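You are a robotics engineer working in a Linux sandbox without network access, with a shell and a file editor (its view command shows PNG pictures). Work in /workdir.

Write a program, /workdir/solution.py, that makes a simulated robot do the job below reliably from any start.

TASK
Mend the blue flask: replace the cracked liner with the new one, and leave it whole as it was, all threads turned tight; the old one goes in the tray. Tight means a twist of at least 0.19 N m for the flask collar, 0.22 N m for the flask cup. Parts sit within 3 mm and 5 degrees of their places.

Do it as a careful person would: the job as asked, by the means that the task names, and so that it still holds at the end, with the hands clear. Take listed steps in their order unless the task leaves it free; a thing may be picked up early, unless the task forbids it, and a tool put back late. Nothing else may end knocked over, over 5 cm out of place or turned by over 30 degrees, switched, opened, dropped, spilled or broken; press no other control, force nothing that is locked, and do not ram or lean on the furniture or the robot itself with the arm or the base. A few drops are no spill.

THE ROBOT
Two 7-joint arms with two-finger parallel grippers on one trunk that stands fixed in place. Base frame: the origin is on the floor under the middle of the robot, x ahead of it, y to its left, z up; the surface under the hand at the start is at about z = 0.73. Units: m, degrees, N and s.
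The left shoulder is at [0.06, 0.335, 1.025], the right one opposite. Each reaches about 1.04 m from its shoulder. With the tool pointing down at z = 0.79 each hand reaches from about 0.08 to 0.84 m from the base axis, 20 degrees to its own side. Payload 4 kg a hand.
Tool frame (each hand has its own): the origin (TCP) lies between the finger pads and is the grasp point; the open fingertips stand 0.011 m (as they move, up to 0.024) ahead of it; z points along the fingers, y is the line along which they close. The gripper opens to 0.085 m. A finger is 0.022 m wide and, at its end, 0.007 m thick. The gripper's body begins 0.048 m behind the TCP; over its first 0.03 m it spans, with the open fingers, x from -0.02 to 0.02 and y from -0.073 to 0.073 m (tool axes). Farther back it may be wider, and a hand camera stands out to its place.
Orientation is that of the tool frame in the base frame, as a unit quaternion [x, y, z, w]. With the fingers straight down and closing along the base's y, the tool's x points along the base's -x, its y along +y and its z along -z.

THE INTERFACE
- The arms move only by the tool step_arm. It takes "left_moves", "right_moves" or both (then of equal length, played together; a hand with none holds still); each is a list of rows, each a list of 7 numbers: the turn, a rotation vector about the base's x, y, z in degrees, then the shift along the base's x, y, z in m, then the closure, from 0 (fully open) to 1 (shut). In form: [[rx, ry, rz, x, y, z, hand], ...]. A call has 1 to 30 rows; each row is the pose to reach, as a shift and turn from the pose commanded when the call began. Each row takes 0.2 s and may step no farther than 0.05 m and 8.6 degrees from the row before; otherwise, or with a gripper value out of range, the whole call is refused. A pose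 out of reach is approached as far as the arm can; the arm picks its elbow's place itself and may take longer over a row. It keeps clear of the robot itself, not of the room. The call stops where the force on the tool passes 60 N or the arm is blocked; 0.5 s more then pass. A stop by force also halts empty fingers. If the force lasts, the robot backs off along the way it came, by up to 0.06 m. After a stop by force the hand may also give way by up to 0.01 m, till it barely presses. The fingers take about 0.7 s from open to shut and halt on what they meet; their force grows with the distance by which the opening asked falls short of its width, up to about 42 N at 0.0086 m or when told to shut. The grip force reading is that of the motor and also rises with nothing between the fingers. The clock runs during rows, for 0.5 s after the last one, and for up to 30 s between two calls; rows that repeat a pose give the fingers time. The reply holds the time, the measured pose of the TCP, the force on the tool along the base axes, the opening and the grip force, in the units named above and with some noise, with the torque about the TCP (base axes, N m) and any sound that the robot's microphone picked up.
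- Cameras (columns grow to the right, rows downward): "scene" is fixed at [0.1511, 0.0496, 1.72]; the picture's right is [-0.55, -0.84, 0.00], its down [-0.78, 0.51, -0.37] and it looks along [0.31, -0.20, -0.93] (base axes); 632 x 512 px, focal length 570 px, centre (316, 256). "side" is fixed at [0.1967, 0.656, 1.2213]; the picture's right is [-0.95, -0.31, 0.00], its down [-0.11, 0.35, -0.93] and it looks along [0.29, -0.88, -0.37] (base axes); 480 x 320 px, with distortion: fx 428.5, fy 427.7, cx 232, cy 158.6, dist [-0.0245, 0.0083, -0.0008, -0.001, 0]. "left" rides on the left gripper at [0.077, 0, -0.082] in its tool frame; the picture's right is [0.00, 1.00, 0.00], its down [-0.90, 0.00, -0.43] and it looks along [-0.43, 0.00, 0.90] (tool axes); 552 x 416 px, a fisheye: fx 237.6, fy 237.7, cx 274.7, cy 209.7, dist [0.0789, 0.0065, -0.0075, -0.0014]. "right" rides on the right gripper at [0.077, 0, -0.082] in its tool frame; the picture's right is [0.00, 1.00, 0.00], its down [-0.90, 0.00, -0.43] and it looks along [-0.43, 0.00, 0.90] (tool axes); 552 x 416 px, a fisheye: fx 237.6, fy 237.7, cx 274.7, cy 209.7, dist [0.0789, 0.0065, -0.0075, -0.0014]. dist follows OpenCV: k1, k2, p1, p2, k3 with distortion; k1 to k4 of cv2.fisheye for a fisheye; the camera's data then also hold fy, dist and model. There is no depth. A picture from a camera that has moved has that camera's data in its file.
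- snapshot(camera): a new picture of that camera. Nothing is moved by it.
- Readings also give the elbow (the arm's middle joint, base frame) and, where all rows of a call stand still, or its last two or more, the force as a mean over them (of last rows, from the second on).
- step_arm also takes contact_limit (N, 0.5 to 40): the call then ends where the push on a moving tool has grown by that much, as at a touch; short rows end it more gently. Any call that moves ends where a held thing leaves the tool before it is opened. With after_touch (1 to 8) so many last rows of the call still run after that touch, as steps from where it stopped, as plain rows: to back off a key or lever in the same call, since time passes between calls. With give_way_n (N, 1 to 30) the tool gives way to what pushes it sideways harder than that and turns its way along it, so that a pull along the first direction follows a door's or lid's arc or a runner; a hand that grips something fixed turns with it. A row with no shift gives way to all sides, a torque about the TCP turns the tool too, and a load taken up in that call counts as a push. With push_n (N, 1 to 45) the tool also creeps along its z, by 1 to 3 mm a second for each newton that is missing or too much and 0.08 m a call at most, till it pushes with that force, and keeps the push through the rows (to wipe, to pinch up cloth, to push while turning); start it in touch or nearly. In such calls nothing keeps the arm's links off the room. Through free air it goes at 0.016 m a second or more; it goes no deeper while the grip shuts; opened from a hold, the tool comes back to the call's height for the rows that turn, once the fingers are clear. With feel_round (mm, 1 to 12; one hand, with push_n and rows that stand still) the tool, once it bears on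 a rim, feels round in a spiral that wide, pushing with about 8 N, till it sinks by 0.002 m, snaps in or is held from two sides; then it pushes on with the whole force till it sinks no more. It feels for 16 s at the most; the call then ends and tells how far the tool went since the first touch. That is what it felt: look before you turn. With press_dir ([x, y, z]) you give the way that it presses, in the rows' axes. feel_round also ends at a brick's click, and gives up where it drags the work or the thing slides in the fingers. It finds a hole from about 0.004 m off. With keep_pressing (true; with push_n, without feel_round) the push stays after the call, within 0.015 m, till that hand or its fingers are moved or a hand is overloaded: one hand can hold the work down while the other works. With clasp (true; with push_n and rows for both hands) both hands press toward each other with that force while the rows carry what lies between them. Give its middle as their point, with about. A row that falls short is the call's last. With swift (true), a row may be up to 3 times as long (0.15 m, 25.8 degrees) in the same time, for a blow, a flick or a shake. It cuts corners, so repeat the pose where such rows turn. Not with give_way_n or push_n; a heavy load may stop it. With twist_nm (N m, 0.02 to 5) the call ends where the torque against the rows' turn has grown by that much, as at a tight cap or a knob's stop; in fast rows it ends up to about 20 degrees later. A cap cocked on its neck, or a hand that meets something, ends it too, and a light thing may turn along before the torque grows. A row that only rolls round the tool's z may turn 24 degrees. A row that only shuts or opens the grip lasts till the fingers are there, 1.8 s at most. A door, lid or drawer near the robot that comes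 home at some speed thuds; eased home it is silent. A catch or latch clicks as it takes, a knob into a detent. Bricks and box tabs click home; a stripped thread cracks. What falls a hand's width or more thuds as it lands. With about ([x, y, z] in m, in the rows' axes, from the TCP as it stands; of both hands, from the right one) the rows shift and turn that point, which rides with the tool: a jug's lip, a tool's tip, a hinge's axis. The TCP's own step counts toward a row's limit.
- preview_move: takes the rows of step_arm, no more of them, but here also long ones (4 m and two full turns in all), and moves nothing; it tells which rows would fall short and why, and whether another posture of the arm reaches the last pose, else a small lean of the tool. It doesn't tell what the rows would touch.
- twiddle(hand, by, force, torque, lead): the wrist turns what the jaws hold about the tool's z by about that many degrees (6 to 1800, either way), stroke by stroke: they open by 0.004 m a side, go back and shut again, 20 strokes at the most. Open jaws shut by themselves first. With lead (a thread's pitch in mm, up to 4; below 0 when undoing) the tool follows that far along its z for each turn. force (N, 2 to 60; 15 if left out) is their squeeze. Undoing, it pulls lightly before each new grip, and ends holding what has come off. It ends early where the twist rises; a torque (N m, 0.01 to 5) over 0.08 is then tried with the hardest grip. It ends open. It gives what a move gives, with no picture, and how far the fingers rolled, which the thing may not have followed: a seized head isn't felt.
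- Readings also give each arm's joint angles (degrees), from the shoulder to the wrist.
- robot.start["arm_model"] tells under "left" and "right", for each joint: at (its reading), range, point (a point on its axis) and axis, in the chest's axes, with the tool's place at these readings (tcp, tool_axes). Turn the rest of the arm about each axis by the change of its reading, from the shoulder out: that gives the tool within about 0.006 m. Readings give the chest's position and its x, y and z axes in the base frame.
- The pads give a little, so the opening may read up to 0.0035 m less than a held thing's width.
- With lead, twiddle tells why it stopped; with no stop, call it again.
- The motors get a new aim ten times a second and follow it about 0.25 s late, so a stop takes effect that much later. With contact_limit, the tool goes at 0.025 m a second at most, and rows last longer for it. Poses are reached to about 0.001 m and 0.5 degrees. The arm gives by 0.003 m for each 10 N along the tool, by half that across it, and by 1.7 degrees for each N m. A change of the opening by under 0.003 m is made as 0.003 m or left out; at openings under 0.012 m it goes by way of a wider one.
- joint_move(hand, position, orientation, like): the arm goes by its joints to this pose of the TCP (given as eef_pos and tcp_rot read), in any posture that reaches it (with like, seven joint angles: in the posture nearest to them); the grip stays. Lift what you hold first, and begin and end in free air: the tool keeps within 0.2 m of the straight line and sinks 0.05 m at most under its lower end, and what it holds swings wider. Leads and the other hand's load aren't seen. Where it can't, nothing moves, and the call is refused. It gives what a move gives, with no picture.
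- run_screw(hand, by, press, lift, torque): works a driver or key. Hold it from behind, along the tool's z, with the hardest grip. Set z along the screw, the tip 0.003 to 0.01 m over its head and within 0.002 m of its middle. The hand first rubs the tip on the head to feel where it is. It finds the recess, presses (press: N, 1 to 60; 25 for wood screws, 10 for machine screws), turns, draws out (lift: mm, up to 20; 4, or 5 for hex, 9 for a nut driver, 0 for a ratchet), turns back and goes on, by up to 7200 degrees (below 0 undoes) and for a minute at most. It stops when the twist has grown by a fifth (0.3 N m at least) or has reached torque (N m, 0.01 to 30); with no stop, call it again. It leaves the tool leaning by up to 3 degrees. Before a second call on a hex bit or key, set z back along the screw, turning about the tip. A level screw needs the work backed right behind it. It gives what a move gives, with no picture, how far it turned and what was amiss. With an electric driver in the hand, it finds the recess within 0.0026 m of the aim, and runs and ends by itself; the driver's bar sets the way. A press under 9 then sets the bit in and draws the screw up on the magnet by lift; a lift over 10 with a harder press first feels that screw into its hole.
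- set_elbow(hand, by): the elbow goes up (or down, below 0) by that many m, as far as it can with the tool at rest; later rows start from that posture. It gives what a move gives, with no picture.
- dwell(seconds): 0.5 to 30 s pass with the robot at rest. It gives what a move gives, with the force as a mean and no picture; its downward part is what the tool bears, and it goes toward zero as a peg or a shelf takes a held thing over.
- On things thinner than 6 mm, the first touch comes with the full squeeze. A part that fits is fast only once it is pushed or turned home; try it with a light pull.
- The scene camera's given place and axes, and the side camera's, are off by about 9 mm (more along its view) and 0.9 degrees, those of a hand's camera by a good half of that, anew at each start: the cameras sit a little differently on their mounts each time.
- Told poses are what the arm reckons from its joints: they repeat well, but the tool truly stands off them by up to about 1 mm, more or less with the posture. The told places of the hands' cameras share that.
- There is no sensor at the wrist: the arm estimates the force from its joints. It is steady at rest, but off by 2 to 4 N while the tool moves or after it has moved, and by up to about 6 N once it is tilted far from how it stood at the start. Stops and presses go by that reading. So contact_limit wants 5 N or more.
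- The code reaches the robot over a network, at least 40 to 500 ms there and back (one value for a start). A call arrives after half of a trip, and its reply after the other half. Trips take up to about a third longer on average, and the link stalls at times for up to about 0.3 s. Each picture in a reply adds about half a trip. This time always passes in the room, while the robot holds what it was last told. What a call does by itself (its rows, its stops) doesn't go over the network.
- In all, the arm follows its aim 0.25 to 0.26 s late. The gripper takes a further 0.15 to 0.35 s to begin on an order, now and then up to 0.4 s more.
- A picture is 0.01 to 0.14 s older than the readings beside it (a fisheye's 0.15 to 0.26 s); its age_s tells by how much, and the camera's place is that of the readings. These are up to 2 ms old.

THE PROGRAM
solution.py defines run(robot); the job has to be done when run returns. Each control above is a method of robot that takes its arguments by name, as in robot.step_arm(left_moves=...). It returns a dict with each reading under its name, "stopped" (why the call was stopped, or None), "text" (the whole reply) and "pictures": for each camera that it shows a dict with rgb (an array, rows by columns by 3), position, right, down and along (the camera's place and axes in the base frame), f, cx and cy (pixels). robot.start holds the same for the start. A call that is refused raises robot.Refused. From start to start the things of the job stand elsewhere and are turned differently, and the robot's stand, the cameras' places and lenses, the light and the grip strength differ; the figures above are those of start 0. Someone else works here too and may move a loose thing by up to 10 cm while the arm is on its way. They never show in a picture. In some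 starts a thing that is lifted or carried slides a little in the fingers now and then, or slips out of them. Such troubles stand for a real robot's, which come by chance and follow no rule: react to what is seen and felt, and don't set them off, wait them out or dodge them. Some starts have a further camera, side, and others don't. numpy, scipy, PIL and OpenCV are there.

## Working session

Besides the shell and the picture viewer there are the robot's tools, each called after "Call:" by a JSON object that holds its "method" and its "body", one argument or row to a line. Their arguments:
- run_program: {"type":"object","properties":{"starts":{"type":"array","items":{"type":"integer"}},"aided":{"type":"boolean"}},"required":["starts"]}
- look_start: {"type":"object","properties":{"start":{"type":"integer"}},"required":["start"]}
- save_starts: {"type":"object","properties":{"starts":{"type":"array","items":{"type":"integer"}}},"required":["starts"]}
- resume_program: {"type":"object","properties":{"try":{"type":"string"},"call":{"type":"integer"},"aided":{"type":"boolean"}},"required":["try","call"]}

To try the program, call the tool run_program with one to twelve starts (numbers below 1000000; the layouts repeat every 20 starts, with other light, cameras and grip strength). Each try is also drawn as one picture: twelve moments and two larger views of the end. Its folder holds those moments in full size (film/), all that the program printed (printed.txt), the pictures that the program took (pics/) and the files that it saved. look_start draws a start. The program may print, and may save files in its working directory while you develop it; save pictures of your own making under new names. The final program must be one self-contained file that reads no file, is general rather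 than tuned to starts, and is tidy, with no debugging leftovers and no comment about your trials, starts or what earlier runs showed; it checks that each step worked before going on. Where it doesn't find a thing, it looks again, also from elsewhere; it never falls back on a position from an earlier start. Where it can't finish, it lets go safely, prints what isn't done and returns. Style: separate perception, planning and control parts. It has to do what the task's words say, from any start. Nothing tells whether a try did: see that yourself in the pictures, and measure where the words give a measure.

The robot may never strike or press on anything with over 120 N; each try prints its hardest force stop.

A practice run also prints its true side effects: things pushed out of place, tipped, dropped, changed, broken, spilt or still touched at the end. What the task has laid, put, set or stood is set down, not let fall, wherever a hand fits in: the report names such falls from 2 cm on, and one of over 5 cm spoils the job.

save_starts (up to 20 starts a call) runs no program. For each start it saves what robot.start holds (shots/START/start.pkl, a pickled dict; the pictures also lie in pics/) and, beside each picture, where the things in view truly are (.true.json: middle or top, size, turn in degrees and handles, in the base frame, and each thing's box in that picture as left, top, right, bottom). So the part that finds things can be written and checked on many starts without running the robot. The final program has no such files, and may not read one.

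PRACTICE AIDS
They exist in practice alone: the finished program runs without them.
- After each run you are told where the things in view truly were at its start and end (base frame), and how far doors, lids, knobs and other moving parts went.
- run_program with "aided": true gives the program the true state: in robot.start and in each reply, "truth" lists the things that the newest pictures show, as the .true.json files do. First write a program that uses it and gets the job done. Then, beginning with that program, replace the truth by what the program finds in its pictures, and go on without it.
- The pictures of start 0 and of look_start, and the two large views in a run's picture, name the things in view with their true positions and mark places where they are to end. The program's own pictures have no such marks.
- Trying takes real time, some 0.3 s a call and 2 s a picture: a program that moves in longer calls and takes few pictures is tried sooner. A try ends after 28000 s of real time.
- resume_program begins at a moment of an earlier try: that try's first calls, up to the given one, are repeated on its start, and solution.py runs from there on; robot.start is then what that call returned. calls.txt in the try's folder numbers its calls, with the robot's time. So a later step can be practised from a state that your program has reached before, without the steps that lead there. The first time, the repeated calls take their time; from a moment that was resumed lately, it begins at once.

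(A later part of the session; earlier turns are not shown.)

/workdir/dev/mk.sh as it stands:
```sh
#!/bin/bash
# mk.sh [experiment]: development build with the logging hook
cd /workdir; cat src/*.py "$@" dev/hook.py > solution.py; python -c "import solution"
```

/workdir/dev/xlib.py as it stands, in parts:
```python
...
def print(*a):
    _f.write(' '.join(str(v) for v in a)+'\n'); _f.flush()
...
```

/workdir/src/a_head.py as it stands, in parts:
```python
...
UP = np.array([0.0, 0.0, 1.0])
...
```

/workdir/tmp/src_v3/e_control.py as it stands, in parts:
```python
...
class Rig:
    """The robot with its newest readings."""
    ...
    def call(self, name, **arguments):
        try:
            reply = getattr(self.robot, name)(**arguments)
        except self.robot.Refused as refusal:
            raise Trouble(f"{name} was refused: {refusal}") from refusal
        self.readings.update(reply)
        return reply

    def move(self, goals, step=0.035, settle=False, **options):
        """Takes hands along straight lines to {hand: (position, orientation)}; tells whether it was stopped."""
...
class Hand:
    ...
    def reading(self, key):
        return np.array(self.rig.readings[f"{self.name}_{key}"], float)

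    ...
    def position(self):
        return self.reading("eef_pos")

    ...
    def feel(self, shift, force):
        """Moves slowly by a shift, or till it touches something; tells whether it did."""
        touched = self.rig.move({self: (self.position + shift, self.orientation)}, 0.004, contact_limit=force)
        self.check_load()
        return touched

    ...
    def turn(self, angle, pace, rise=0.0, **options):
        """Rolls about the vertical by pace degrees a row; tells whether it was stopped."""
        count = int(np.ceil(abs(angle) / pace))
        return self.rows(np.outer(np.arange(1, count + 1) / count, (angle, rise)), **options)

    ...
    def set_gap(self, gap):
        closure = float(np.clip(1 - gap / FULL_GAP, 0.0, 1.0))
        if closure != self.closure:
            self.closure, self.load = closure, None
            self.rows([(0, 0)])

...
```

```bash
cd /workdir; python - <<'EOF'
import json,glob
import numpy as np
for d in sorted(glob.glob('runs/022*')):
    L=[json.loads(l) for l in open(d+'/calls.jsonl')]
    out=[]; prev=None
    for c in L:
        if c['call']=='say': continue
        if c['call']=='step_arm' and 'pull_free' in c['stack']:
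            r=c['reply']
            out.append(f"{r['right_finger_gap']*1000:.0f}:{(r['right_eef_pos'][2]-prev['right_eef_pos'][2])*1000:.0f}/{(r['left_eef_pos'][2]-prev['left_eef_pos'][2])*1000:.0f} F{r['right_wrist_force'][2]:.0f}{'!' if r['stopped'] else ''}")
        if 'right_eef_pos' in c['reply']: prev=c['reply']
    print(d[-3:],' | '.join(out))
EOF
```

```text
180 65:12/0 F-1 | 38:11/0 F1 | 58:2/2 F-1! | 58:3/3 F-0! | 58:3/3 F1! | 57:12/0 F1 | 33:8/3 F-1 | 58:3/3 F-1! | 58:4/4 F-1! | 58:4/5 F-1! | 58:13/-0 F-0 | 58:2/2 F-1! | 58:4/4 F-0! | 58:5/5 F2! | 58:12/-0 F0 | 58:2/3 F-1! | 58:3/4 F-1! | 58:4/4 F2! | 58:12/-0 F1 | 57:2/3 F-1! | 58:5/4 F-1! | 58:3/3 F-0! | 57:12/-0 F0 | 58:2/3 F-2! | 58:4/3 F-2! | 58:6/6 F0! | 58:11/-0 F-1 | 58:2/2 F-3! | 58:3/4 F-2! | 58:3/3 F-2! | 58:11/-0 F-1
181 65:12/0 F-3 | 38:12/0 F-0 | 58:12/-0 F-1 | 32:13/0 F-1
182 65:13/0 F-1 | 65:12/-0 F-0 | 37:12/0 F-2 | 58:12/0 F-2 | 32:12/0 F-1
183 65:12/0 F-0 | 38:12/0 F-2 | 58:11/-0 F-0 | 32:12/0 F-3
184 65:12/-0 F-2 | 37:12/0 F-3 | 58:12/0 F-2 | 32:12/-0 F-3
185 65:12/0 F-3 | 37:12/0 F-1 | 58:12/-0 F0 | 33:11/0 F-3
186 64:12/-0 F-2 | 38:13/0 F-2 | 58:13/0 F-1 | 32:12/0 F-3
187 65:12/0 F-2 | 38:11/0 F-2 | 58:12/0 F-3 | 32:12/0 F-3
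188 65:12/0 F-2 | 38:12/0 F-0 | 58:12/0 F-2 | 32:12/0 F-1
189 65:8/1 F-3! | 64:2/2 F-2! | 64:11/0 F-2 | 38:12/0 F-1 | 58:12/0 F-3 | 32:12/0 F-3
190 65:12/0 F0 | 37:12/-0 F-0 | 58:1/1 F0! | 58:3/2 F0! | 58:3/3 F1! | 58:12/0 F-1 | 33:10/1 F-1 | 57:2/2 F-2! | 58:2/2 F-0! | 58:3/3 F-1! | 57:13/-0 F-1 | 58:1/1 F-2! | 58:2/3 F-2! | 57:3/3 F-1! | 58:13/-0 F-1 | 58:1/1 F-2! | 58:2/2 F-0! | 58:3/2 F-1! | 58:12/-0 F-0 | 57:1/1 F-1! | 58:2/2 F-2! | 58:2/2 F-2! | 57:12/-0 F-3 | 58:1/1 F-2! | 58:3/3 F-1! | 58:3/3 F-0! | 58:13/-0 F-0 | 58:1/1 F-2! | 58:2/2 F-1! | 58:2/2 F-1! | 58:13/0 F-1 | 58:2/2 F-1! | 58:2/2 F-2! | 58:3/3 F-0! | 58:13/-0 F-1 | 58:-0/0 F-2! | 58:2/2 F0! | 58:2/2 F-1! | 58:11/-1 F-0 | 58:1/1 F-2! | 58:2/2 F0! | 58:2/3 F-1! | 58:13/0 F-0 | 58:1/1 F-1! | 58:3/3 F-0! | 58:3/3 F-1! | 58:13/-0 F-1 | 58:1/1 F-0! | 58:2/2 F-2! | 58:2/3 F-3! | 58:12/-0 F1
191 65:13/0 F0 | 37:12/0 F1 | 58:13/-0 F0 | 32:12/0 F-1
```

```bash
cd /workdir; (cat dev/x_trouble.py; echo 'def _CHOOSE(start): return 2') > dev/x_drop.py; dev/mk.sh dev/x_drop.py
```

```text
(no output)
```

Call:
{"method": "run_program", "body": {
  "starts": [200,210,203,207],
  "aided": true
}}

```text
start 200: the program ran to its end; ended at 1246 s after 663 calls; force stops 0; side effects: none; picture: runs/023_start200/film.png
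truly, at the start (base frame, m): flask casing middle [0.593, -0.05, 0.805], turned -63.0 degrees; new liner middle [0.469, 0.129, 0.817], turned -103.0 degrees; flask cup middle [0.593, -0.05, 0.896], turned -63.0 degrees; tray top [0.515, -0.29, 0.734], turned -90.0 degrees; tray middle [0.515, -0.29, 0.745], turned -90.0 degrees
truly, at the end (base frame, m): flask casing middle [0.589, -0.051, 0.805], turned -65.0 degrees; new liner middle [0.589, -0.052, 0.825], turned 140.0 degrees; flask cup middle [0.589, -0.051, 0.896], turned -126.0 degrees; cracked liner middle [0.517, -0.294, 0.821], turned 5.0 degrees; tray top [0.515, -0.29, 0.734], turned -90.0 degrees; lemon box middle [0.565, 0.305, 0.739], turned -4.0 degrees; tray middle [0.515, -0.29, 0.745], turned -90.0 degrees; leaflet middle [0.787, -0.216, 0.863], turned -88.0 degrees; lime box middle [0.585, 0.385, 0.739], turned 3.0 degrees
truly, parts that move: teal mailer right inner wall turns from 90 (shut) to 0 (open) degrees: -0 at the start, -0 to -0 on the way, -0 at the end; teal mailer right wall top turns from 90 (shut) to 0 (open) degrees: -0 at the start, -0 to -0 on the way, -0 at the end; teal mailer right outer wall turns from 90 (shut) to 0 (open) degrees: -0 at the start, -0 to -0 on the way, -0 at the end; teal mailer right front ear turns from 90 (shut) to 0 (open) degrees: -0 at the start, -0 to -0 on the way, -0 at the end; teal mailer right back ear turns from 90 (shut) to 0 (open) degrees: 0 at the start, 0 to 0 on the way, 0 at the end; teal mailer right lid wing turns from 90 (shut) to 0 (open) degrees: 0 at the start, 0 to 0 on the way, 0 at the end; teal mailer back wall turns from 90 (shut) to 0 (open) degrees: -0 at the start, -0 to -0 on the way, -0 at the end
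Trouble: the cup has slipped out of the right hand.
Trouble: the stopper has slipped out of the right hand.
Trouble: the collar has slipped out of the right hand.
Trouble: the cracked liner has slipped out of the right hand.
Trouble: the new liner has slipped out of the right hand.
Trouble: the collar has slipped out of the right hand.
Done: the flask is mended and the cracked liner is in the tray.

start 210: the program ran to its end; ended at 1336 s after 730 calls; force stops 0; side effects: none; picture: runs/023_start210/film.png
truly, at the start (base frame, m): flask casing middle [0.385, 0.064, 0.805], turned -71.0 degrees; new liner middle [0.482, 0.164, 0.817], turned -47.0 degrees; flask cup middle [0.385, 0.064, 0.896], turned -71.0 degrees; tray top [0.468, -0.137, 0.734], turned -27.0 degrees; tray middle [0.468, -0.137, 0.745], turned -27.0 degrees; lemon box middle [0.465, 0.305, 0.739], turned -4.0 degrees; lime box middle [0.485, 0.385, 0.739], turned 3.0 degrees; leaflet middle [0.751, -0.19, 0.863], turned -91.0 degrees; teal mailer right inner wall middle [0.345, 0.408, 0.731], turned to -0.0 degrees (shut 90.0, open 0.0); teal mailer right wall top middle [0.345, 0.435, 0.731], turned to -0.0 degrees (shut 90.0, open 0.0); teal mailer right back ear middle [0.417, 0.469, 0.731], turned to 0.0 degrees (shut 90.0, open 0.0); teal mailer right outer wall middle [0.345, 0.462, 0.731], turned to -0.0 degrees (shut 90.0, open 0.0)
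truly, at the end (base frame, m): flask casing middle [0.385, 0.065, 0.805], turned -76.0 degrees; new liner middle [0.385, 0.064, 0.825], turned 162.0 degrees; flask cup middle [0.385, 0.065, 0.896], turned 5.0 degrees; cracked liner middle [0.469, -0.137, 0.821], turned -4.0 degrees; lemon box middle [0.465, 0.305, 0.739], turned -4.0 degrees; lime box middle [0.485, 0.385, 0.739], turned 3.0 degrees; teal mailer right inner wall middle [0.345, 0.408, 0.731], turned to -0.0 degrees (shut 90.0, open 0.0); teal mailer right wall top middle [0.345, 0.435, 0.731], turned to -0.0 degrees (shut 90.0, open 0.0); teal mailer right outer wall middle [0.345, 0.462, 0.731], turned to -0.0 degrees (shut 90.0, open 0.0); tray middle [0.468, -0.137, 0.745], turned -27.0 degrees; teal mailer right back ear middle [0.417, 0.469, 0.731], turned to 0.0 degrees (shut 90.0, open 0.0); teal mailer right front ear middle [0.273, 0.469, 0.731], turned to -0.0 degrees (shut 90.0, open 0.0); teal mailer right lid wing middle [0.493, 0.477, 0.731], turned to 0.0 degrees (shut 90.0, open 0.0)
truly, parts that move: teal mailer right inner wall turns from 90 (shut) to 0 (open) degrees: -0 at the start, -0 to -0 on the way, -0 at the end; teal mailer right wall top turns from 90 (shut) to 0 (open) degrees: -0 at the start, -0 to -0 on the way, -0 at the end; teal mailer right back ear turns from 90 (shut) to 0 (open) degrees: 0 at the start, 0 to 0 on the way, 0 at the end; teal mailer right outer wall turns from 90 (shut) to 0 (open) degrees: -0 at the start, -0 to -0 on the way, -0 at the end; teal mailer right lid wing turns from 90 (shut) to 0 (open) degrees: 0 at the start, 0 to 0 on the way, 0 at the end; teal mailer right front ear turns from 90 (shut) to 0 (open) degrees: -0 at the start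, -0 to -0 on the way, -0 at the end; teal mailer lid turns from 90 (shut) to 0 (open) degrees: -0 at the start, -0 to -0 on the way, -0 at the end; teal mailer back wall turns from 90 (shut) to 0 (open) degrees: -0 at the start, -0 to -0 on the way, -0 at the end
Trouble: the cup has slipped out of the right hand.
Trouble: the stopper has slipped out of the right hand.
Trouble: the collar has slipped out of the right hand.
Trouble: the cracked liner has slipped out of the right hand.
Trouble: the new liner has slipped out of the right hand.
Trouble: the collar cannot be gripped where it stands.
Trouble: the collar has slipped out of the right hand.
Done: the flask is mended and the cracked liner is in the tray.

start 203: the program ran to its end; ended at 1359 s after 762 calls; force stops 0; side effects: none; picture: runs/023_start203/film.png
truly, at the start (base frame, m): flask casing middle [0.468, -0.076, 0.805], turned -37.0 degrees; new liner middle [0.589, -0.082, 0.817], turned -54.0 degrees; flask cup middle [0.468, -0.076, 0.896], turned -37.0 degrees; tray top [0.465, -0.29, 0.734], turned -90.0 degrees; tray middle [0.465, -0.29, 0.745], turned -90.0 degrees
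truly, at the end (base frame, m): flask casing middle [0.46, -0.073, 0.805], turned -23.0 degrees; new liner middle [0.46, -0.073, 0.825], turned -153.0 degrees; flask cup middle [0.46, -0.073, 0.896], turned -55.0 degrees; cracked liner middle [0.469, -0.293, 0.821], turned 135.0 degrees; leaflet middle [0.755, 0.014, 0.863], turned -88.0 degrees; lemon box middle [0.515, 0.305, 0.739], turned -4.0 degrees; tray middle [0.465, -0.29, 0.745], turned -90.0 degrees; lime box middle [0.535, 0.385, 0.739], turned 3.0 degrees
truly, parts that move: teal mailer right inner wall turns from 90 (shut) to 0 (open) degrees: -0 at the start, -0 to -0 on the way, -0 at the end; teal mailer right wall top turns from 90 (shut) to 0 (open) degrees: -0 at the start, -0 to -0 on the way, -0 at the end; teal mailer right outer wall turns from 90 (shut) to 0 (open) degrees: -0 at the start, -0 to -0 on the way, -0 at the end; teal mailer right back ear turns from 90 (shut) to 0 (open) degrees: 0 at the start, 0 to 0 on the way, 0 at the end; teal mailer right front ear turns from 90 (shut) to 0 (open) degrees: -0 at the start, -0 to -0 on the way, -0 at the end; teal mailer right lid wing turns from 90 (shut) to 0 (open) degrees: 0 at the start, 0 to 0 on the way, 0 at the end; teal mailer back wall turns from 90 (shut) to 0 (open) degrees: -0 at the start, -0 to -0 on the way, -0 at the end; teal mailer lid turns from 90 (shut) to 0 (open) degrees: -0 at the start, -0 to -0 on the way, -0 at the end
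Trouble: the cup has slipped out of the right hand.
Trouble: the flask has moved in the left hand.
Trouble: the stopper has slipped out of the right hand.
Trouble: the collar has slipped out of the right hand.
Trouble: the cracked liner has slipped out of the right hand.
Trouble: the new liner has slipped out of the right hand.
Trouble: the collar has slipped out of the right hand.
Done: the flask is mended and the cracked liner is in the tray.

start 207: the program ran to its end; ended at 1367 s after 682 calls; force stops 0; side effects: none; picture: runs/023_start207/film.png
truly, at the start (base frame, m): flask casing middle [0.494, 0.02, 0.805], turned -12.0 degrees; new liner middle [0.4, 0.175, 0.817], turned -158.0 degrees; flask cup middle [0.494, 0.02, 0.896], turned -12.0 degrees; tray top [0.415, -0.19, 0.734], turned -90.0 degrees; tray middle [0.415, -0.19, 0.745], turned -90.0 degrees; leaflet middle [0.716, 0.073, 0.863], turned -91.0 degrees
truly, at the end (base frame, m): flask casing middle [0.492, 0.02, 0.805], turned -24.0 degrees; new liner middle [0.492, 0.02, 0.825], turned 58.0 degrees; flask cup middle [0.492, 0.02, 0.896], turned -73.0 degrees; cracked liner middle [0.419, -0.191, 0.821], turned 66.0 degrees; leaflet middle [0.716, 0.073, 0.863], turned -91.0 degrees; tray middle [0.415, -0.19, 0.745], turned -90.0 degrees; lemon box middle [0.465, 0.405, 0.739], turned -4.0 degrees; lime box middle [0.485, 0.485, 0.739], turned 3.0 degrees
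truly, parts that move: teal mailer right inner wall turns from 90 (shut) to 0 (open) degrees: -0 at the start, -0 to -0 on the way, -0 at the end; teal mailer right wall top turns from 90 (shut) to 0 (open) degrees: -0 at the start, -0 to -0 on the way, -0 at the end; teal mailer right outer wall turns from 90 (shut) to 0 (open) degrees: -0 at the start, -0 to -0 on the way, -0 at the end; teal mailer right back ear turns from 90 (shut) to 0 (open) degrees: 0 at the start, 0 to 0 on the way, 0 at the end; teal mailer right lid wing turns from 90 (shut) to 0 (open) degrees: 0 at the start, 0 to 0 on the way, 0 at the end
Trouble: the cup has slipped out of the right hand.
Trouble: the stopper has slipped out of the right hand.
Trouble: the collar has slipped out of the right hand.
Trouble: the cracked liner has slipped out of the right hand.
Trouble: the new liner has slipped out of the right hand.
Trouble: the collar has slipped out of the right hand.
Done: the flask is mended and the cracked liner is in the tray.
```

```bash
cd /workdir; python dev/t20.py 023; python dev/show.py 023_start210 | grep -n -i -B8 -A8 "cannot be gripped" | cut -c1-220 | head -40; python dev/show.py 023_start203 | grep -E "pull|height|TROUBLE|slide" | head -30 | cut -c1-160
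```

```text
200 collar T-67 15(-721) 1(-720) -1(-720) 1(-720) 28(-720) 4(-721) 56(-720) z 0.887
200 cup T-16 33(-540) 23(-541) 22(-541) 10(-541) 10(-540) 28(-541) 54(-540) z 0.896
203 collar T-6 18(-718) 50(-719) 54(-720) 74(-719) 86(-720) z 0.887
203 cup T-6 27(-537) 38(-538) 45(-539) 43(-541) 43(-542) 69(-542) 66(-542) z 0.896
207 collar T-52 30(-721) 18(-721) 15(-721) 15(-721) 28(-721) 7(-721) 47(-721) z 0.887
207 cup T-8 37(-537) 33(-538) 35(-540) 47(-540) 66(-540) 55(-540) 60(-541) z 0.896
210 collar T-4 38(-720) 76(-720) z 0.887
210 cup T-5 36(-535) 34(-537) 33(-538) 33(-539) 32(-540) 66(-541) 91(-541) z 0.896
175-464 862s flask ['new liner'] [0.3819 0.0613] [0.3819 0.0616] 0.34 0.38
176-464 862s tray 0.83 1.04 Tray(xy=array([ 0.466, -0.14 ]), yaw=np.int64(60))
177-464 862s find cracked liner [((0.09), [0.4163, -0.0387]), ((0.1), [0.4177, -0.1014]), ((0.13), [0.4309, -0.0872])]
178-467 867s locate collar False (array([0.0009, 0.0006]), (0.44))
179-469 870s find collar [((0.4), [0.483, 0.1133]), ((0.15), [0.4784, -0.0287]), ((0.1), [0.5534, -0.06])]
180-469 870s locate collar True (array([-0.0371,  0.0731]), (0.4))
181-471 873s find collar [((0.42), [0.4819, 0.1165])]
182-471 873s locate collar False (array([-0.0382,  0.0763]), (0.42))
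183:471 873s TROUBLE the collar cannot be gripped where it stands
184-496 918s find flask [((0.34), [0.3814, 0.0613]), ((0.12), [0.4682, -0.1357])]
185-496 918s tray 0.8 0.35 Tray(xy=array([ 0.4693, -0.1373]), yaw=np.int64(63))
186-496 918s scene ['new liner'] [0.3814 0.0613] {'cup': array([ 0.2794, -0.0426]), 'stopper': array([ 0.3809, -0.0796]), 'collar': array([0.481 , 0.1161]), 'cracked liner': array([ 0.4697, -0.1374])}
187-496 918s plan 0.012 9 0.4480600099203322
188-496 918s hold Hold(azimuth=-85, spot=array([0.32, 0.06]), lift=0.015) []
189-500 934s tray 0.72 0.9 Tray(xy=array([ 0.4673, -0.1373]), yaw=np.int64(60))
190-500 934s find stopper [((0.16), [0.3797, -0.08])]
191-500 934s find cracked liner [((0.27), [0.4689, -0.138]), ((0.1), [0.4815, -0.01]), ((0.06), [0.4813, -0.0267])]
1 3s FORCED SET [['take_off/pull_free', 'stopper', 2, 'drop'], ['take_off/pull_free', 'cracked liner', 2, 'drop'], ['unscrew/pull_free', 'cup', 2, 'drop'], ['un
36 66s slide casing 0.0 0.0 1.0
37 66s height cup [-0.0017 -0.0004  0.0006] 0.53
53 109s FORCED ['unscrew/pull_free', 'cup', 0, 'drop'] mend/take_off/unscrew/pull_free/feel/move
56 113s TROUBLE the cup has slipped out of the right hand
100 198s slide casing 0.0 0.0 1.0
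101 198s height cup [-0.0018 -0.0001  0.0064] 0.58
106 207s pull cup 0.0052 [-1.3  0.8  4.9]
107 208s pull cup 0.0052 [ 0.2 -1.1 -3.2]
111 212s pull cup -0.0001 [ 0.1 -0.8 -1.8]
112 214s pull cup -0.0001 [ 1.4 -0.2 -3.9]
119 222s pull cup 0.012 [ 0.  -0.1 -2. ]
124 230s slide cup 0.0 0.0 1.0
135 249s slide casing -0.5 -7.5 -0.4
135 249s TROUBLE the flask has moved in the left hand
177 330s slide casing 0.0 0.0 1.0
183 338s FORCED ['take_off/pull_free', 'stopper', 0, 'drop'] mend/take_off/pull_free/feel/move
186 342s TROUBLE the stopper has slipped out of the right hand
230 428s slide casing 0.0 0.0 1.0
236 436s pull stopper 0.0118 [ 0.9  0.5 -2.2]
240 442s slide stopper 3.0 -9.5 0.77
251 461s slide casing 0.0 0.0 1.0
252 461s height collar [-0.0017  0.      0.0001] 0.38
274 518s FORCED ['unscrew/pull_free', 'collar', 0, 'drop'] mend/take_off/unscrew/pull_free/feel/move
277 522s TROUBLE the collar has slipped out of the right hand
314 590s slide cup 0.0 0.0 1.0
336 633s slide casing 0.0 0.0 1.0
337 633s height collar [-0.0015 -0.0011  0.0062] 0.41
343 642s pull collar -0.0002 [ 0.8  0.  -1.5]
344 644s pull collar 0.0053 [-0.2  0.8  3.9]
```

```bash
cd /workdir; python dev/show.py 023_start203 100 136 tcy | cut -c1-200; python dev/show.py 023_start203 337 362 tcy | cut -c1-200
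```

```text
100 198s slide casing 0.0 0.0 1.0
100 198s flask ['cracked liner', 'collar', 'stopper', 'cup'] [ 0.4663 -0.0762] [ 0.4644 -0.0751] 0.37 0.33
100 198s tray 0.91 1.14 Tray(xy=array([ 0.468, -0.292]), yaw=np.int64(0))
100 198s find new liner [((0.32), [0.5903, -0.0823])]
101 198s height cup [-0.0018 -0.0001  0.0064] 0.58
102 200s go/move/_forced r [0.4648, -0.0752, 0.9729] F [0.8, 0.5, 0.2] gap 0.0851  
103 204s feel/move/_forced r [0.4653, -0.0757, 0.9089] F [1.1, -0.6, 0.0] gap 0.0851  
104 206s set_gap/rows/_forced r [0.4651, -0.076, 0.9091] F [-1.3, -0.6, 0.0] gap 0.064  
105 206s note cup 0
106 |    T | cup (0.467, -0.076, 0.907) t0 y-129
106 207s feel/move/_forced r [0.4661, -0.0758, 0.9142] F [-1.3, 0.8, 4.9] gap 0.064 stopped in row 3 (right hand): the force on the tool changed by as muc 
106 207s pull cup 0.0052 [-1.3  0.8  4.9]
107 |    T | casing (0.465, -0.077, 0.808) t0 y-39 | cup (0.466, -0.077, 0.911) t0 y-129
107 208s feel/move/_forced r [0.4658, -0.0765, 0.9176] F [0.2, -1.1, -3.2] gap 0.064 stopped in row 4 (right hand): the force on the tool changed by as muc 
107 208s pull cup 0.0052 [ 0.2 -1.1 -3.2]
108 |    T | casing (0.465, -0.077, 0.805) t0 y-39 | cup (0.466, -0.077, 0.907) t0 y-129
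108 210s pull_free/move/_forced r [0.4662, -0.076, 0.9141] F [0.8, -1.6, 6.5] gap 0.064  
109 |    T | casing (0.466, -0.075, 0.805) t0 y-34 | cup (0.466, -0.076, 0.902) t0 y-114
109 211s turn/rows/_forced r [0.4655, -0.0756, 0.9092] F [2.9, 2.1, 0.5] gap 0.064 stopped in row 3 (right hand): the torque grew by the amount asked; th 
110 211s note cup 0
111 212s feel/move/_forced r [0.4654, -0.0758, 0.9103] F [0.1, -0.8, -1.8] gap 0.064 stopped in row 3 (right hand): the force on the tool changed by as muc 
111 212s pull cup -0.0001 [ 0.1 -0.8 -1.8]
112 |    T | casing (0.466, -0.077, 0.809) t0 y-34 | cup (0.466, -0.077, 0.906) t0 y-114
112 214s feel/move/_forced r [0.4654, -0.0765, 0.9125] F [1.4, -0.2, -3.9] gap 0.064 stopped in row 3 (right hand): the force on the tool changed by as muc 
112 214s pull cup -0.0001 [ 1.4 -0.2 -3.9]
113 |    T | casing (0.466, -0.075, 0.805) t0 y-34 | cup (0.467, -0.075, 0.902) t0 y-114
113 214s pull_free/move/_forced r [0.466, -0.0747, 0.9091] F [1.8, 0.0, 0.9] gap 0.064  
114 216s set_gap/rows/_forced r [0.466, -0.0747, 0.9091] F [1.9, 0.0, 1.1] gap 0.0851  
115 217s go/move/_forced r [0.4651, -0.0762, 0.9094] F [0.2, -0.3, 0.3] gap 0.0851  
116 219s set_gap/rows/_forced r [0.4657, -0.076, 0.91] F [2.5, -1.8, 1.5] gap 0.0651  
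117 |    T | casing (0.466, -0.075, 0.805) t0 y-31 | cup (0.465, -0.075, 0.902) t0 y-110
117 220s turn/rows/_forced r [0.4648, -0.0753, 0.91] F [0.5, 0.8, 0.1] gap 0.064 stopped in row 3 (right hand): the torque grew by the amount asked; th 
118 220s note cup 0
119 |    T | cup (0.465, -0.075, 0.914) t0 y-110
119 222s feel/move/_forced r [0.4648, -0.0753, 0.9218] F [0.0, -0.1, -2.0] gap 0.064  
119 222s pull cup 0.012 [ 0.  -0.1 -2. ]
120 |    T | cup (0.465, -0.076, 0.993) t0 y-110
120 223s go/move/_forced r [0.4649, -0.0759, 1.0008] F [1.1, -1.2, -0.4] gap 0.064  
121 224s carry/raise_elbow/_forced r [0.4652, -0.0759, 1.0012] F [1.1, -0.3, -2.1] gap 0.064  
122 |    T | cup (0.374, 0.008, 0.993) t0 y46
122 229s go/move/_forced r [0.3732, 0.008, 1.0005] F [1.6, -0.7, 0.2] gap 0.064  
123 |    T | cup (0.36, 0.021, 0.993) t0 y69
123 230s go/move/_forced r [0.3593, 0.0208, 1.0008] F [1.3, -1.3, -2.8] gap 0.064  
124 230s tray 0.35 0.6 Tray(xy=array([ 0.3907, -0.1907]), yaw=np.int64(90))
124 230s find new liner [((0.19), [0.496, 0.0063]), ((0.1), [0.5618, -0.1517]), ((0.1), [0.532, -0.12])]
124 230s slide cup 0.0 0.0 1.0
125 |    T | cup (0.36, 0.021, 0.81) t0 y69
125 234s go/move/_forced r [0.36, 0.0208, 0.8177] F [1.5, 0.0, -0.1] gap 0.064  
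126 |    T | cup (0.361, 0.02, 0.77) t0 y69
126 237s feel/move/_forced r [0.3604, 0.0204, 0.7774] F [1.1, -0.2, 0.0] gap 0.064 stopped in row 13 (right hand): the force on the tool changed by as mu 
126 237s down cup [ 0.0008 -0.0002 -0.0006]
127 238s set_gap/rows/_forced r [0.3604, 0.0204, 0.7774] F [1.3, 0.0, -0.4] gap 0.0851  
128 240s go/move/_forced r [0.3602, 0.0207, 1.0017] F [1.0, 0.4, -0.6] gap 0.0851  
129 242s go/move/_forced r [0.465, -0.076, 1.0006] F [0.6, -0.9, -0.4] gap 0.0851  
130 243s go/move/_forced r [0.4651, -0.0757, 0.9911] F [0.1, 0.3, 1.5] gap 0.0851  
131 |    T | stopper (0.466, -0.076, 0.913) t0 y-30 | collar (0.466, -0.075, 0.887) t0 y-26 | cracked liner (0.466, -0.075, 0.825) t0 y-29
132 248s go/move/_forced r [0.4655, -0.0751, 0.9912] F [1.5, 0.6, 0.9] gap 0.0851  
133 249s go/move/_forced r [0.4657, -0.0752, 0.991] F [0.4, -0.4, -1.0] gap 0.0851  
135 249s slide casing -0.5 -7.5 -0.4
135 249s TROUBLE the flask has moved in the left hand
136 250s go/move/_forced r [0.4659, -0.0759, 1.0314] F [2.1, -0.2, -1.0] gap 0.0851  
337 633s height collar [-0.0015 -0.0011  0.0062] 0.41
338 635s set_gap/rows/_forced r [0.4605, -0.0747, 0.9909] F [0.7, -0.5, -0.9] gap 0.0823  
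339 636s go/move/_forced r [0.4605, -0.0741, 0.9433] F [0.8, 1.0, -1.4] gap 0.0823  
340 639s feel/move/_forced r [0.4594, -0.0747, 0.9003] F [0.5, 0.3, 0.4] gap 0.0823  
341 641s set_gap/rows/_forced r [0.4593, -0.0747, 0.9006] F [0.7, 0.1, 0.3] gap 0.0581  
342 641s note collar 0
343 |    T | casing (0.46, -0.076, 0.806) t0 y-33 | collar (0.46, -0.076, 0.893) t0 y89
343 642s feel/move/_forced r [0.459, -0.075, 0.901] F [0.8, 0.0, -1.5] gap 0.0581 stopped in row 3 (right hand): the force on the tool changed by as muc 
343 642s pull collar -0.0002 [ 0.8  0.  -1.5]
344 |    T | collar (0.461, -0.074, 0.9) t1 y89 | cracked liner (0.46, -0.075, 0.827) t1 y66
344 644s feel/move/_forced r [0.4601, -0.074, 0.9073] F [-0.2, 0.8, 3.9] gap 0.0581 stopped in row 3 (right hand): the force on the tool changed by as muc 
344 644s pull collar 0.0053 [-0.2  0.8  3.9]
345 |    T | collar (0.46, -0.074, 0.893) t1 y89
345 645s pull_free/move/_forced r [0.4591, -0.0741, 0.901] F [-0.6, 0.4, 5.4] gap 0.0581  
346 |    T | casing (0.46, -0.075, 0.806) t1 y-27 | collar (0.46, -0.075, 0.894) t1 y93 | cracked liner (0.459, -0.075, 0.826) t1 y71
346 647s turn/rows/_forced r [0.4601, -0.0752, 0.8992] F [1.7, 0.8, -0.2] gap 0.0584 stopped in row 6 (right hand): the torque grew by the amount asked; th 
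347 647s note collar 0
348 |    T | casing (0.46, -0.076, 0.808) t1 y-27 | collar (0.459, -0.075, 0.896) t1 y93 | cracked liner (0.459, -0.076, 0.828) t1 y71
348 648s feel/move/_forced r [0.4596, -0.0759, 0.9014] F [-0.1, -1.0, -1.7] gap 0.0584 stopped in row 4 (right hand): the force on the tool changed by as muc 
348 648s pull collar 0.0 [-0.1 -1.  -1.7]
349 |    T | casing (0.46, -0.076, 0.811) t1 y-27 | collar (0.46, -0.074, 0.899) t1 y93 | cracked liner (0.459, -0.076, 0.831) t1 y71
349 650s feel/move/_forced r [0.4598, -0.0752, 0.9041] F [0.7, -1.1, -2.1] gap 0.0584 stopped in row 4 (right hand): the force on the tool changed by as muc 
349 650s pull collar -0.0001 [ 0.7 -1.1 -2.1]
350 |    T | casing (0.46, -0.075, 0.806) t1 y-27 | collar (0.459, -0.074, 0.893) t1 y93 | cracked liner (0.459, -0.075, 0.826) t1 y71
350 651s pull_free/move/_forced r [0.4597, -0.0751, 0.8991] F [0.9, -0.3, -1.9] gap 0.0584  
351 652s set_gap/rows/_forced r [0.4603, -0.0748, 0.8997] F [1.2, 0.9, -1.0] gap 0.0823  
352 654s go/move/_forced r [0.4596, -0.074, 0.9009] F [0.8, -0.1, -1.5] gap 0.0823  
353 655s set_gap/rows/_forced r [0.4594, -0.0744, 0.9012] F [-0.2, -0.4, -1.4] gap 0.0577  
354 |    T | collar (0.461, -0.074, 0.893) t0 y92
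354 656s turn/rows/_forced r [0.4603, -0.0744, 0.901] F [0.0, 0.0, -0.2] gap 0.0584 stopped in row 3 (right hand): the torque grew by the amount asked; th 
355 656s note collar 0
356 |    T | casing (0.461, -0.075, 0.808) t1 y-26 | collar (0.461, -0.074, 0.895) t1 y92 | cracked liner (0.46, -0.075, 0.828) t1 y72
356 658s feel/move/_forced r [0.4606, -0.0745, 0.9031] F [-0.3, -0.2, -2.0] gap 0.0584 stopped in row 4 (right hand): the force on the tool changed by as muc 
356 658s pull collar -0.0 [-0.3 -0.2 -2. ]
357 |    T | casing (0.461, -0.076, 0.811) t1 y-26 | collar (0.461, -0.074, 0.899) t1 y92 | cracked liner (0.46, -0.075, 0.831) t1 y72
357 659s feel/move/_forced r [0.4601, -0.0741, 0.907] F [0.6, -1.0, -1.9] gap 0.0584 stopped in row 4 (right hand): the force on the tool changed by as muc 
357 659s pull collar 0.0 [ 0.6 -1.  -1.9]
358 |    T | casing (0.461, -0.075, 0.805) t1 y-26 | collar (0.461, -0.075, 0.893) t1 y92 | cracked liner (0.46, -0.075, 0.825) t1 y72
358 660s pull_free/move/_forced r [0.4606, -0.0749, 0.9011] F [1.0, 0.5, -1.1] gap 0.0584  
359 662s set_gap/rows/_forced r [0.4607, -0.0749, 0.9011] F [1.7, 0.5, -0.7] gap 0.0823  
360 663s go/move/_forced r [0.4602, -0.0738, 0.9009] F [1.3, 1.1, 0.1] gap 0.0823  
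361 664s set_gap/rows/_forced r [0.4603, -0.0738, 0.9009] F [1.4, 0.9, 0.4] gap 0.0581  
362 666s turn/rows/_forced r [0.4607, -0.074, 0.9009] F [-0.5, 0.8, -0.8] gap 0.0584 stopped in row 3 (right hand): the torque grew by the amount asked; th 
```

```bash
cd /workdir; python dev/show.py 023_start203 362 392 tcy | cut -c1-170; for s in 200 210 207; do python dev/show.py 023_start$s | grep -E "pull (cup|collar)" | awk '{printf "%s:%s:%s ", $1,$4,$5}'; echo; done; python - <<'EOF'
import json
for l in open('/workdir/runs/023_start203/calls.jsonl'):
    c=json.loads(l)
    if c['call']=='step_arm' and c['n'] in (104,106,107,116,119,341,343,344): 
        r=c['reply']; print(c['n'], r['right_eef_pos'], r['left_eef_pos'], r['right_wrist_force'], r['left_wrist_force'], r['right_ft_torque'], r['left_ft_torque'], (r['stopped'] or ''))
EOF
```

```text
362 666s turn/rows/_forced r [0.4607, -0.074, 0.9009] F [-0.5, 0.8, -0.8] gap 0.0584 stopped in row 3 (right hand): the torque grew by the amount asked; th 
363 666s note collar 0
364 |    T | casing (0.462, -0.076, 0.807) t0 y-25 | collar (0.462, -0.076, 0.895) t0 y93 | cracked liner (0.461, -0.076, 0.827) t0 y73
364 667s feel/move/_forced r [0.4605, -0.0747, 0.9031] F [-2.3, -0.6, -2.7] gap 0.0584 stopped in row 4 (right hand): the force on the tool changed by as muc 
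364 667s pull collar -0.0003 [-2.3 -0.6 -2.7]
365 |    T | casing (0.462, -0.077, 0.809) t0 y-25 | collar (0.462, -0.076, 0.897) t0 y93 | cracked liner (0.461, -0.077, 0.83) t1 y73
365 668s feel/move/_forced r [0.4609, -0.0746, 0.9053] F [-0.8, -0.7, -3.6] gap 0.0584 stopped in row 3 (right hand): the force on the tool changed by as muc 
365 668s pull collar 0.0 [-0.8 -0.7 -3.6]
366 |    T | casing (0.461, -0.075, 0.805) t0 y-25 | collar (0.461, -0.075, 0.893) t0 y93 | cracked liner (0.461, -0.076, 0.825) t1 y73
366 669s pull_free/move/_forced r [0.4606, -0.0736, 0.901] F [-1.0, 1.2, 0.4] gap 0.0584  
367 671s set_gap/rows/_forced r [0.4608, -0.0736, 0.9012] F [1.1, 1.3, 0.8] gap 0.0823  
368 672s go/move/_forced r [0.46, -0.0743, 0.901] F [0.6, -1.2, -1.1] gap 0.0823  
369 674s set_gap/rows/_forced r [0.4605, -0.0741, 0.9012] F [0.9, -1.2, -1.1] gap 0.0581  
370 |    T | collar (0.461, -0.075, 0.893) t0 y97
370 675s turn/rows/_forced r [0.4608, -0.0746, 0.9013] F [0.6, 0.5, -2.1] gap 0.0584 stopped in row 4 (right hand): the torque grew by the amount asked; th 
371 675s note collar 0
372 |    T | casing (0.462, -0.076, 0.807) t0 y-24 | collar (0.462, -0.076, 0.895) t0 y96 | cracked liner (0.461, -0.077, 0.827) t0 y75
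372 676s feel/move/_forced r [0.4611, -0.0756, 0.9034] F [0.7, -0.6, -2.8] gap 0.0584 stopped in row 4 (right hand): the force on the tool changed by as muc 
372 676s pull collar 0.0001 [ 0.7 -0.6 -2.8]
373 |    T | casing (0.463, -0.077, 0.811) t1 y-24 | collar (0.462, -0.076, 0.899) t1 y96 | cracked liner (0.462, -0.077, 0.831) t1 y75
373 678s feel/move/_forced r [0.4618, -0.0756, 0.9072] F [0.6, -0.3, -3.3] gap 0.0584 stopped in row 4 (right hand): the force on the tool changed by as muc 
373 678s pull collar -0.0001 [ 0.6 -0.3 -3.3]
374 |    T | casing (0.461, -0.075, 0.805) t0 y-24 | collar (0.461, -0.075, 0.893) t0 y96 | cracked liner (0.461, -0.075, 0.825) t0 y75
374 679s pull_free/move/_forced r [0.4605, -0.0746, 0.9012] F [0.1, -0.7, 0.0] gap 0.0584  
375 680s set_gap/rows/_forced r [0.4605, -0.0746, 0.9013] F [0.6, -0.3, 0.4] gap 0.0823  
376 682s go/move/_forced r [0.4591, -0.0742, 0.9011] F [0.9, 0.9, 0.4] gap 0.0823  
377 683s set_gap/rows/_forced r [0.4599, -0.0739, 0.9015] F [1.7, 0.8, 1.2] gap 0.057  
378 684s turn/rows/_forced r [0.461, -0.0746, 0.9016] F [1.5, -0.6, -0.5] gap 0.0581 stopped in row 3 (right hand): the torque grew by the amount asked; th 
379 684s note collar 0
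380 686s feel/move/_forced r [0.4605, -0.0747, 0.9025] F [-0.6, -0.7, -2.0] gap 0.0581 stopped in row 3 (right hand): the force on the tool changed by as muc 
380 686s pull collar 0.0001 [-0.6 -0.7 -2. ]
381 |    T | casing (0.463, -0.075, 0.809) t1 y-23 | collar (0.462, -0.075, 0.897) t1 y97 | cracked liner (0.462, -0.075, 0.829) t0 y76
381 687s feel/move/_forced r [0.4611, -0.0744, 0.9054] F [0.4, -1.9, -3.9] gap 0.0581 stopped in row 4 (right hand): the force on the tool changed by as muc 
381 687s pull collar 0.0 [ 0.4 -1.9 -3.9]
382 |    T | casing (0.462, -0.075, 0.805) t1 y-23 | collar (0.462, -0.075, 0.893) t1 y97 | cracked liner (0.462, -0.075, 0.825) t0 y76
382 688s pull_free/move/_forced r [0.4612, -0.0742, 0.9018] F [0.5, -1.2, -1.3] gap 0.0581  
383 689s set_gap/rows/_forced r [0.4612, -0.0742, 0.9018] F [0.6, -0.8, -0.6] gap 0.0823  
384 690s go/move/_forced r [0.4593, -0.0741, 0.9014] F [0.2, 0.0, -1.0] gap 0.0823  
385 692s set_gap/rows/_forced r [0.4599, -0.0744, 0.9019] F [3.0, 1.4, -1.3] gap 0.057  
386 693s turn/rows/_forced r [0.4611, -0.0749, 0.9017] F [2.2, -0.8, -0.5] gap 0.0581 stopped in row 3 (right hand): the torque grew by the amount asked; th 
387 |    T | collar (0.461, -0.075, 0.893) t1 y100
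387 693s note collar 0
388 |    T | collar (0.461, -0.074, 0.905) t1 y100 | cracked liner (0.463, -0.075, 0.825) t0 y79
388 695s feel/move/_forced r [0.4614, -0.0745, 0.9136] F [-1.4, -1.4, -2.2] gap 0.0581  
388 695s pull collar 0.0121 [-1.4 -1.4 -2.2]
389 |    T | collar (0.461, -0.074, 0.957) t1 y100
389 696s go/move/_forced r [0.4613, -0.0741, 0.9656] F [-0.4, 0.5, -1.3] gap 0.0581  
390 697s carry/raise_elbow/_forced r [0.461, -0.0741, 0.9654] F [-0.2, 0.1, -1.2] gap 0.0581  
391 |    T | collar (0.384, -0.176, 0.956) t0 y-103
391 702s go/move/_forced r [0.3833, -0.1753, 0.9648] F [1.0, 0.1, -0.8] gap 0.0581  
392 |    T | collar (0.381, -0.181, 0.956) t0 y-95
392 703s go/move/_forced r [0.3801, -0.1799, 0.9648] F [1.5, 0.7, -0.4] gap 0.0581  
106:cup:0.0128 273:collar:-0.0002 274:collar:0.0132 
123:cup:-0.0001 124:cup:0.0078 128:cup:0.0126 294:collar:0.0123 
123:cup:-0.0001 124:cup:0.0131 290:collar:0.0 291:collar:0.0131 
104 [0.4651, -0.076, 0.9091] [0.4661, -0.0765, 0.8163] [-1.3, -0.6, 0.0] [1.0, 3.3, 1.6] [0.1, 0.28, 0.03] [0.12, -0.03, 0.3] 
106 [0.4661, -0.0758, 0.9142] [0.4657, -0.0764, 0.8162] [-1.3, 0.8, 4.9] [-1.0, 2.6, -3.2] [-0.28, 0.13, -0.05] [0.21, -0.12, 0.21] stopped in row 3 (right hand): the force on the tool changed by as much as was asked; the commanded pose now lies on the row's line, as far along as the tool got
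107 [0.4658, -0.0765, 0.9176] [0.4657, -0.0773, 0.8196] [0.2, -1.1, -3.2] [-1.5, 1.7, 0.6] [0.03, 0.02, 0.02] [0.32, -0.06, 0.22] stopped in row 4 (right hand): the force on the tool changed by as much as was asked; the commanded pose now lies on the row's line, as far along as the tool got
116 [0.4657, -0.076, 0.91] [0.4661, -0.0769, 0.8165] [2.5, -1.8, 1.5] [-2.5, 3.0, 1.2] [0.03, -0.02, -0.06] [-0.05, -0.23, 0.29] 
119 [0.4648, -0.0753, 0.9218] [0.466, -0.0769, 0.8163] [0.0, -0.1, -2.0] [-2.2, 3.1, 0.0] [-0.03, -0.01, -0.08] [0.08, -0.18, 0.41] 
341 [0.4593, -0.0747, 0.9006] [0.4605, -0.0745, 0.8156] [0.7, 0.1, 0.3] [-1.8, 2.8, 2.1] [-0.08, 0.1, 0.08] [0.21, 0.05, 0.17] 
343 [0.459, -0.075, 0.901] [0.4603, -0.0753, 0.8162] [0.8, 0.0, -1.5] [-0.2, 2.8, -0.4] [-0.26, 0.02, 0.05] [-0.01, 0.0, -0.06] stopped in row 3 (right hand): the force on the tool changed by as much as was asked; the commanded pose now lies on the row's line, as far along as the tool got
344 [0.4601, -0.074, 0.9073] [0.4602, -0.0749, 0.817] [-0.2, 0.8, 3.9] [-0.5, 2.9, -6.8] [-0.31, 0.1, -0.02] [0.13, -0.12, -0.04] stopped in row 3 (right hand): the force on the tool changed by as much as was asked; the commanded pose now lies on the row's line, as far along as the tool got
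```

```bash
cd /workdir; cat > dev/x2.py <<'EOF'


def run(robot):
    rig = Rig(robot); L, R = rig.left, rig.right; L.closure = R.closure = 1.0
    home = {h: (h.position, h.orientation) for h in (L, R)}
    apart = R.position[2] - L.position[2]
    def rel(): return round((R.position[2] - L.position[2] - apart) * 1000, 1)
    def back():
        rig.move(home, 0.004, settle=True); rig.call('dwell', seconds=2)
    for F in (7, 10, 10, 14, 14, 14, 20, 20):
        st = R.feel(0.012 * UP, F); a = rel(); lz = round((L.position[2] - home[L][0][2]) * 1000, 1)
        st2 = R.feel(0.012 * UP, F) if a < 8 else None
        print('pull', F, st, a, 'left', lz, st2, rel(), end=' '); back(); print('back', rel(), R.reading('wrist_force')[2])
    for k in range(4):
        s1 = R.turn(40 * -1, 7.2, push_n=5, twist_nm=0.32); r1 = rel()
        s2 = R.turn(100, 7.5, 0.003 * 100 / 360, twist_nm=0.6); t = R.reading('ft_torque')[2]
        st = R.feel(0.012 * UP, 7)
        print('in/out', s1, r1, s2, t, 'pull', st, rel(), end=' ')
        R.turn(-60, 7.5) if rel() > 8 else None
        back(); print('back', rel())
EOF
dev/mk.sh dev/x2.py
```

```text
(no output)
```

Call:
{"method": "resume_program", "body": {
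  "try": "023_start203",
  "call": 353
}}

```text
start 203: the program ran to its end; ended at 751 s after 50 calls; force stops 0; side effects: vac casing is still touched; vac collar is still touched; picture: runs/024_start203/film.png
truly, at the start (base frame, m): flask casing middle [0.468, -0.076, 0.805], turned -37.0 degrees; new liner middle [0.589, -0.082, 0.817], turned -54.0 degrees; flask cup middle [0.468, -0.076, 0.896], turned -37.0 degrees; tray top [0.465, -0.29, 0.734], turned -90.0 degrees; tray middle [0.465, -0.29, 0.745], turned -90.0 degrees
truly, at the end (base frame, m): flask casing middle [0.46, -0.076, 0.806], turned -27.0 degrees; new liner middle [0.589, -0.082, 0.817], turned -54.0 degrees; flask stopper middle [0.321, -0.079, 0.745], turned 92.0 degrees; flask collar middle [0.46, -0.075, 0.893], turned 95.0 degrees; flask cup middle [0.32, 0.04, 0.77], turned 74.0 degrees; cracked liner middle [0.46, -0.076, 0.826], turned 62.0 degrees; tray top [0.465, -0.29, 0.734], turned -90.0 degrees; tray middle [0.465, -0.29, 0.745], turned -90.0 degrees; leaflet middle [0.755, 0.014, 0.863], turned -88.0 degrees; lemon box middle [0.515, 0.305, 0.739], turned -4.0 degrees
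truly, parts that move: teal mailer right inner wall turns from 90 (shut) to 0 (open) degrees: -0 at the start, -0 to -0 on the way, -0 at the end; teal mailer right wall top turns from 90 (shut) to 0 (open) degrees: -0 at the start, -0 to -0 on the way, -0 at the end; teal mailer right outer wall turns from 90 (shut) to 0 (open) degrees: -0 at the start, -0 to -0 on the way, -0 at the end; teal mailer right back ear turns from 90 (shut) to 0 (open) degrees: 0 at the start, 0 to 0 on the way, 0 at the end; teal mailer right front ear turns from 90 (shut) to 0 (open) degrees: -0 at the start, -0 to -0 on the way, -0 at the end; teal mailer right lid wing turns from 90 (shut) to 0 (open) degrees: 0 at the start, 0 to 0 on the way, 0 at the end; teal mailer back wall turns from 90 (shut) to 0 (open) degrees: -0 at the start, -0 to -0 on the way, -0 at the end; teal mailer lid turns from 90 (shut) to 0 (open) degrees: -0 at the start, -0 to -0 on the way, -0 at the end
pull 7 True 0.3 left 3.1 True 0.3 back 0.3 -1.7
pull 10 True 0.3 left 2.7 True 0.2 back 0.2 -0.4
pull 10 False 12.4 left -0.3 None 12.4 back 0.2 1.9
pull 14 False 12.3 left 0.1 None 12.3 back 0.3 2.1
pull 14 False 12.0 left -0.2 None 12.0 back 0.2 0.0
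pull 14 False 12.2 left -0.2 None 12.2 back 0.3 2.8
pull 20 False 10.8 left 0.8 None 10.8 back 0.5 -4.3
pull 20 False 12.6 left -0.3 None 12.6 back 0.1 -0.6
in/out False -0.2 False 0.07 pull False 9.4 back 0.3
in/out False -0.1 False 0.02 pull False 10.7 back 0.5
in/out False 0.0 False -0.11 pull False 9.7 back 0.2
in/out False 0.1 False -0.14 pull False 10.0 back 0.5
```

```bash
cd /workdir; cat > dev/x2.py <<'EOF'


def run(robot):
    rig = Rig(robot); L, R = rig.left, rig.right; L.closure = R.closure = 1.0
    home = {h: (h.position, h.orientation) for h in (L, R)}
    apart = R.position[2] - L.position[2]
    def rel(): return round((R.position[2] - L.position[2] - apart) * 1000, 1)
    def back():
        rig.move(home, 0.004, settle=True); rig.call('dwell', seconds=2)
    def catch():
        R.set_gap(0.082); rig.call('dwell', seconds=3); R.set_gap(0.0)
    for k in range(4):
        s1 = R.turn(40 * -1, 7.2, push_n=5, twist_nm=0.32); r1 = rel()
        s2 = R.turn(100, 7.5, 0.003 * 100 / 360, twist_nm=0.6); t = R.reading('ft_torque')[2]
        st = R.feel(0.012 * UP, 7)
        print('in/out', s1, r1, s2, t, 'pull', st, rel(), end=' ')
        R.set_gap(0.082); rig.call('dwell', seconds=2); back(); R.set_gap(0.0); print('back', rel())
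    for F in (14, 14, 14, 20, 20, 7, 7):
        st = R.feel(0.012 * UP, F); a = rel(); lz = round((L.position[2] - home[L][0][2]) * 1000, 1)
        st2 = R.feel(0.012 * UP, F) if a < 8 else None
        print('pull', F, st, a, 'left', lz, st2, rel(), end=' '); R.set_gap(0.082); rig.call('dwell', seconds=2); back(); R.set_gap(0.0); print('back', rel())
EOF
dev/mk.sh dev/x2.py
```

```text
(no output)
```

Call:
{"method": "resume_program", "body": {
  "try": "023_start203",
  "call": 353
}}

```text
start 203: the program ran to its end; ended at 804 s after 76 calls; force stops 0; side effects: vac casing is still touched; vac collar is still touched; picture: runs/025_start203/film.png
truly, at the start (base frame, m): flask casing middle [0.468, -0.076, 0.805], turned -37.0 degrees; new liner middle [0.589, -0.082, 0.817], turned -54.0 degrees; flask cup middle [0.468, -0.076, 0.896], turned -37.0 degrees; tray top [0.465, -0.29, 0.734], turned -90.0 degrees; tray middle [0.465, -0.29, 0.745], turned -90.0 degrees
truly, at the end (base frame, m): flask casing middle [0.46, -0.075, 0.806], turned -27.0 degrees; new liner middle [0.589, -0.082, 0.817], turned -54.0 degrees; flask stopper middle [0.321, -0.079, 0.745], turned 92.0 degrees; flask collar middle [0.46, -0.075, 0.893], turned -16.0 degrees; flask cup middle [0.32, 0.04, 0.77], turned 74.0 degrees; cracked liner middle [0.46, -0.076, 0.826], turned 91.0 degrees; tray top [0.465, -0.29, 0.734], turned -90.0 degrees; tray middle [0.465, -0.29, 0.745], turned -90.0 degrees; leaflet middle [0.755, 0.014, 0.863], turned -88.0 degrees; lemon box middle [0.515, 0.305, 0.739], turned -4.0 degrees
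in/out False 0.0 False 0.02 pull False 9.3 back 0.0
in/out False -0.3 False -0.04 pull False 9.3 back 0.6
in/out False 0.3 False 0.01 pull False 10.8 back -0.6
in/out False -0.9 False 0.12 pull False 9.5 back 0.3
pull 14 False 12.9 left -0.1 None 12.9 back 0.3
pull 14 False 12.6 left -0.2 None 12.6 back 0.4
pull 14 False 12.1 left 0.0 None 12.1 back 0.6
pull 20 False 12.1 left -0.2 None 12.1 back 0.1
pull 20 False 11.9 left 0.1 None 11.9 back 0.4
pull 7 True 7.1 left -0.1 False 13.4 back -0.4
pull 7 True -0.2 left 2.1 False 12.4 back 0.8
```

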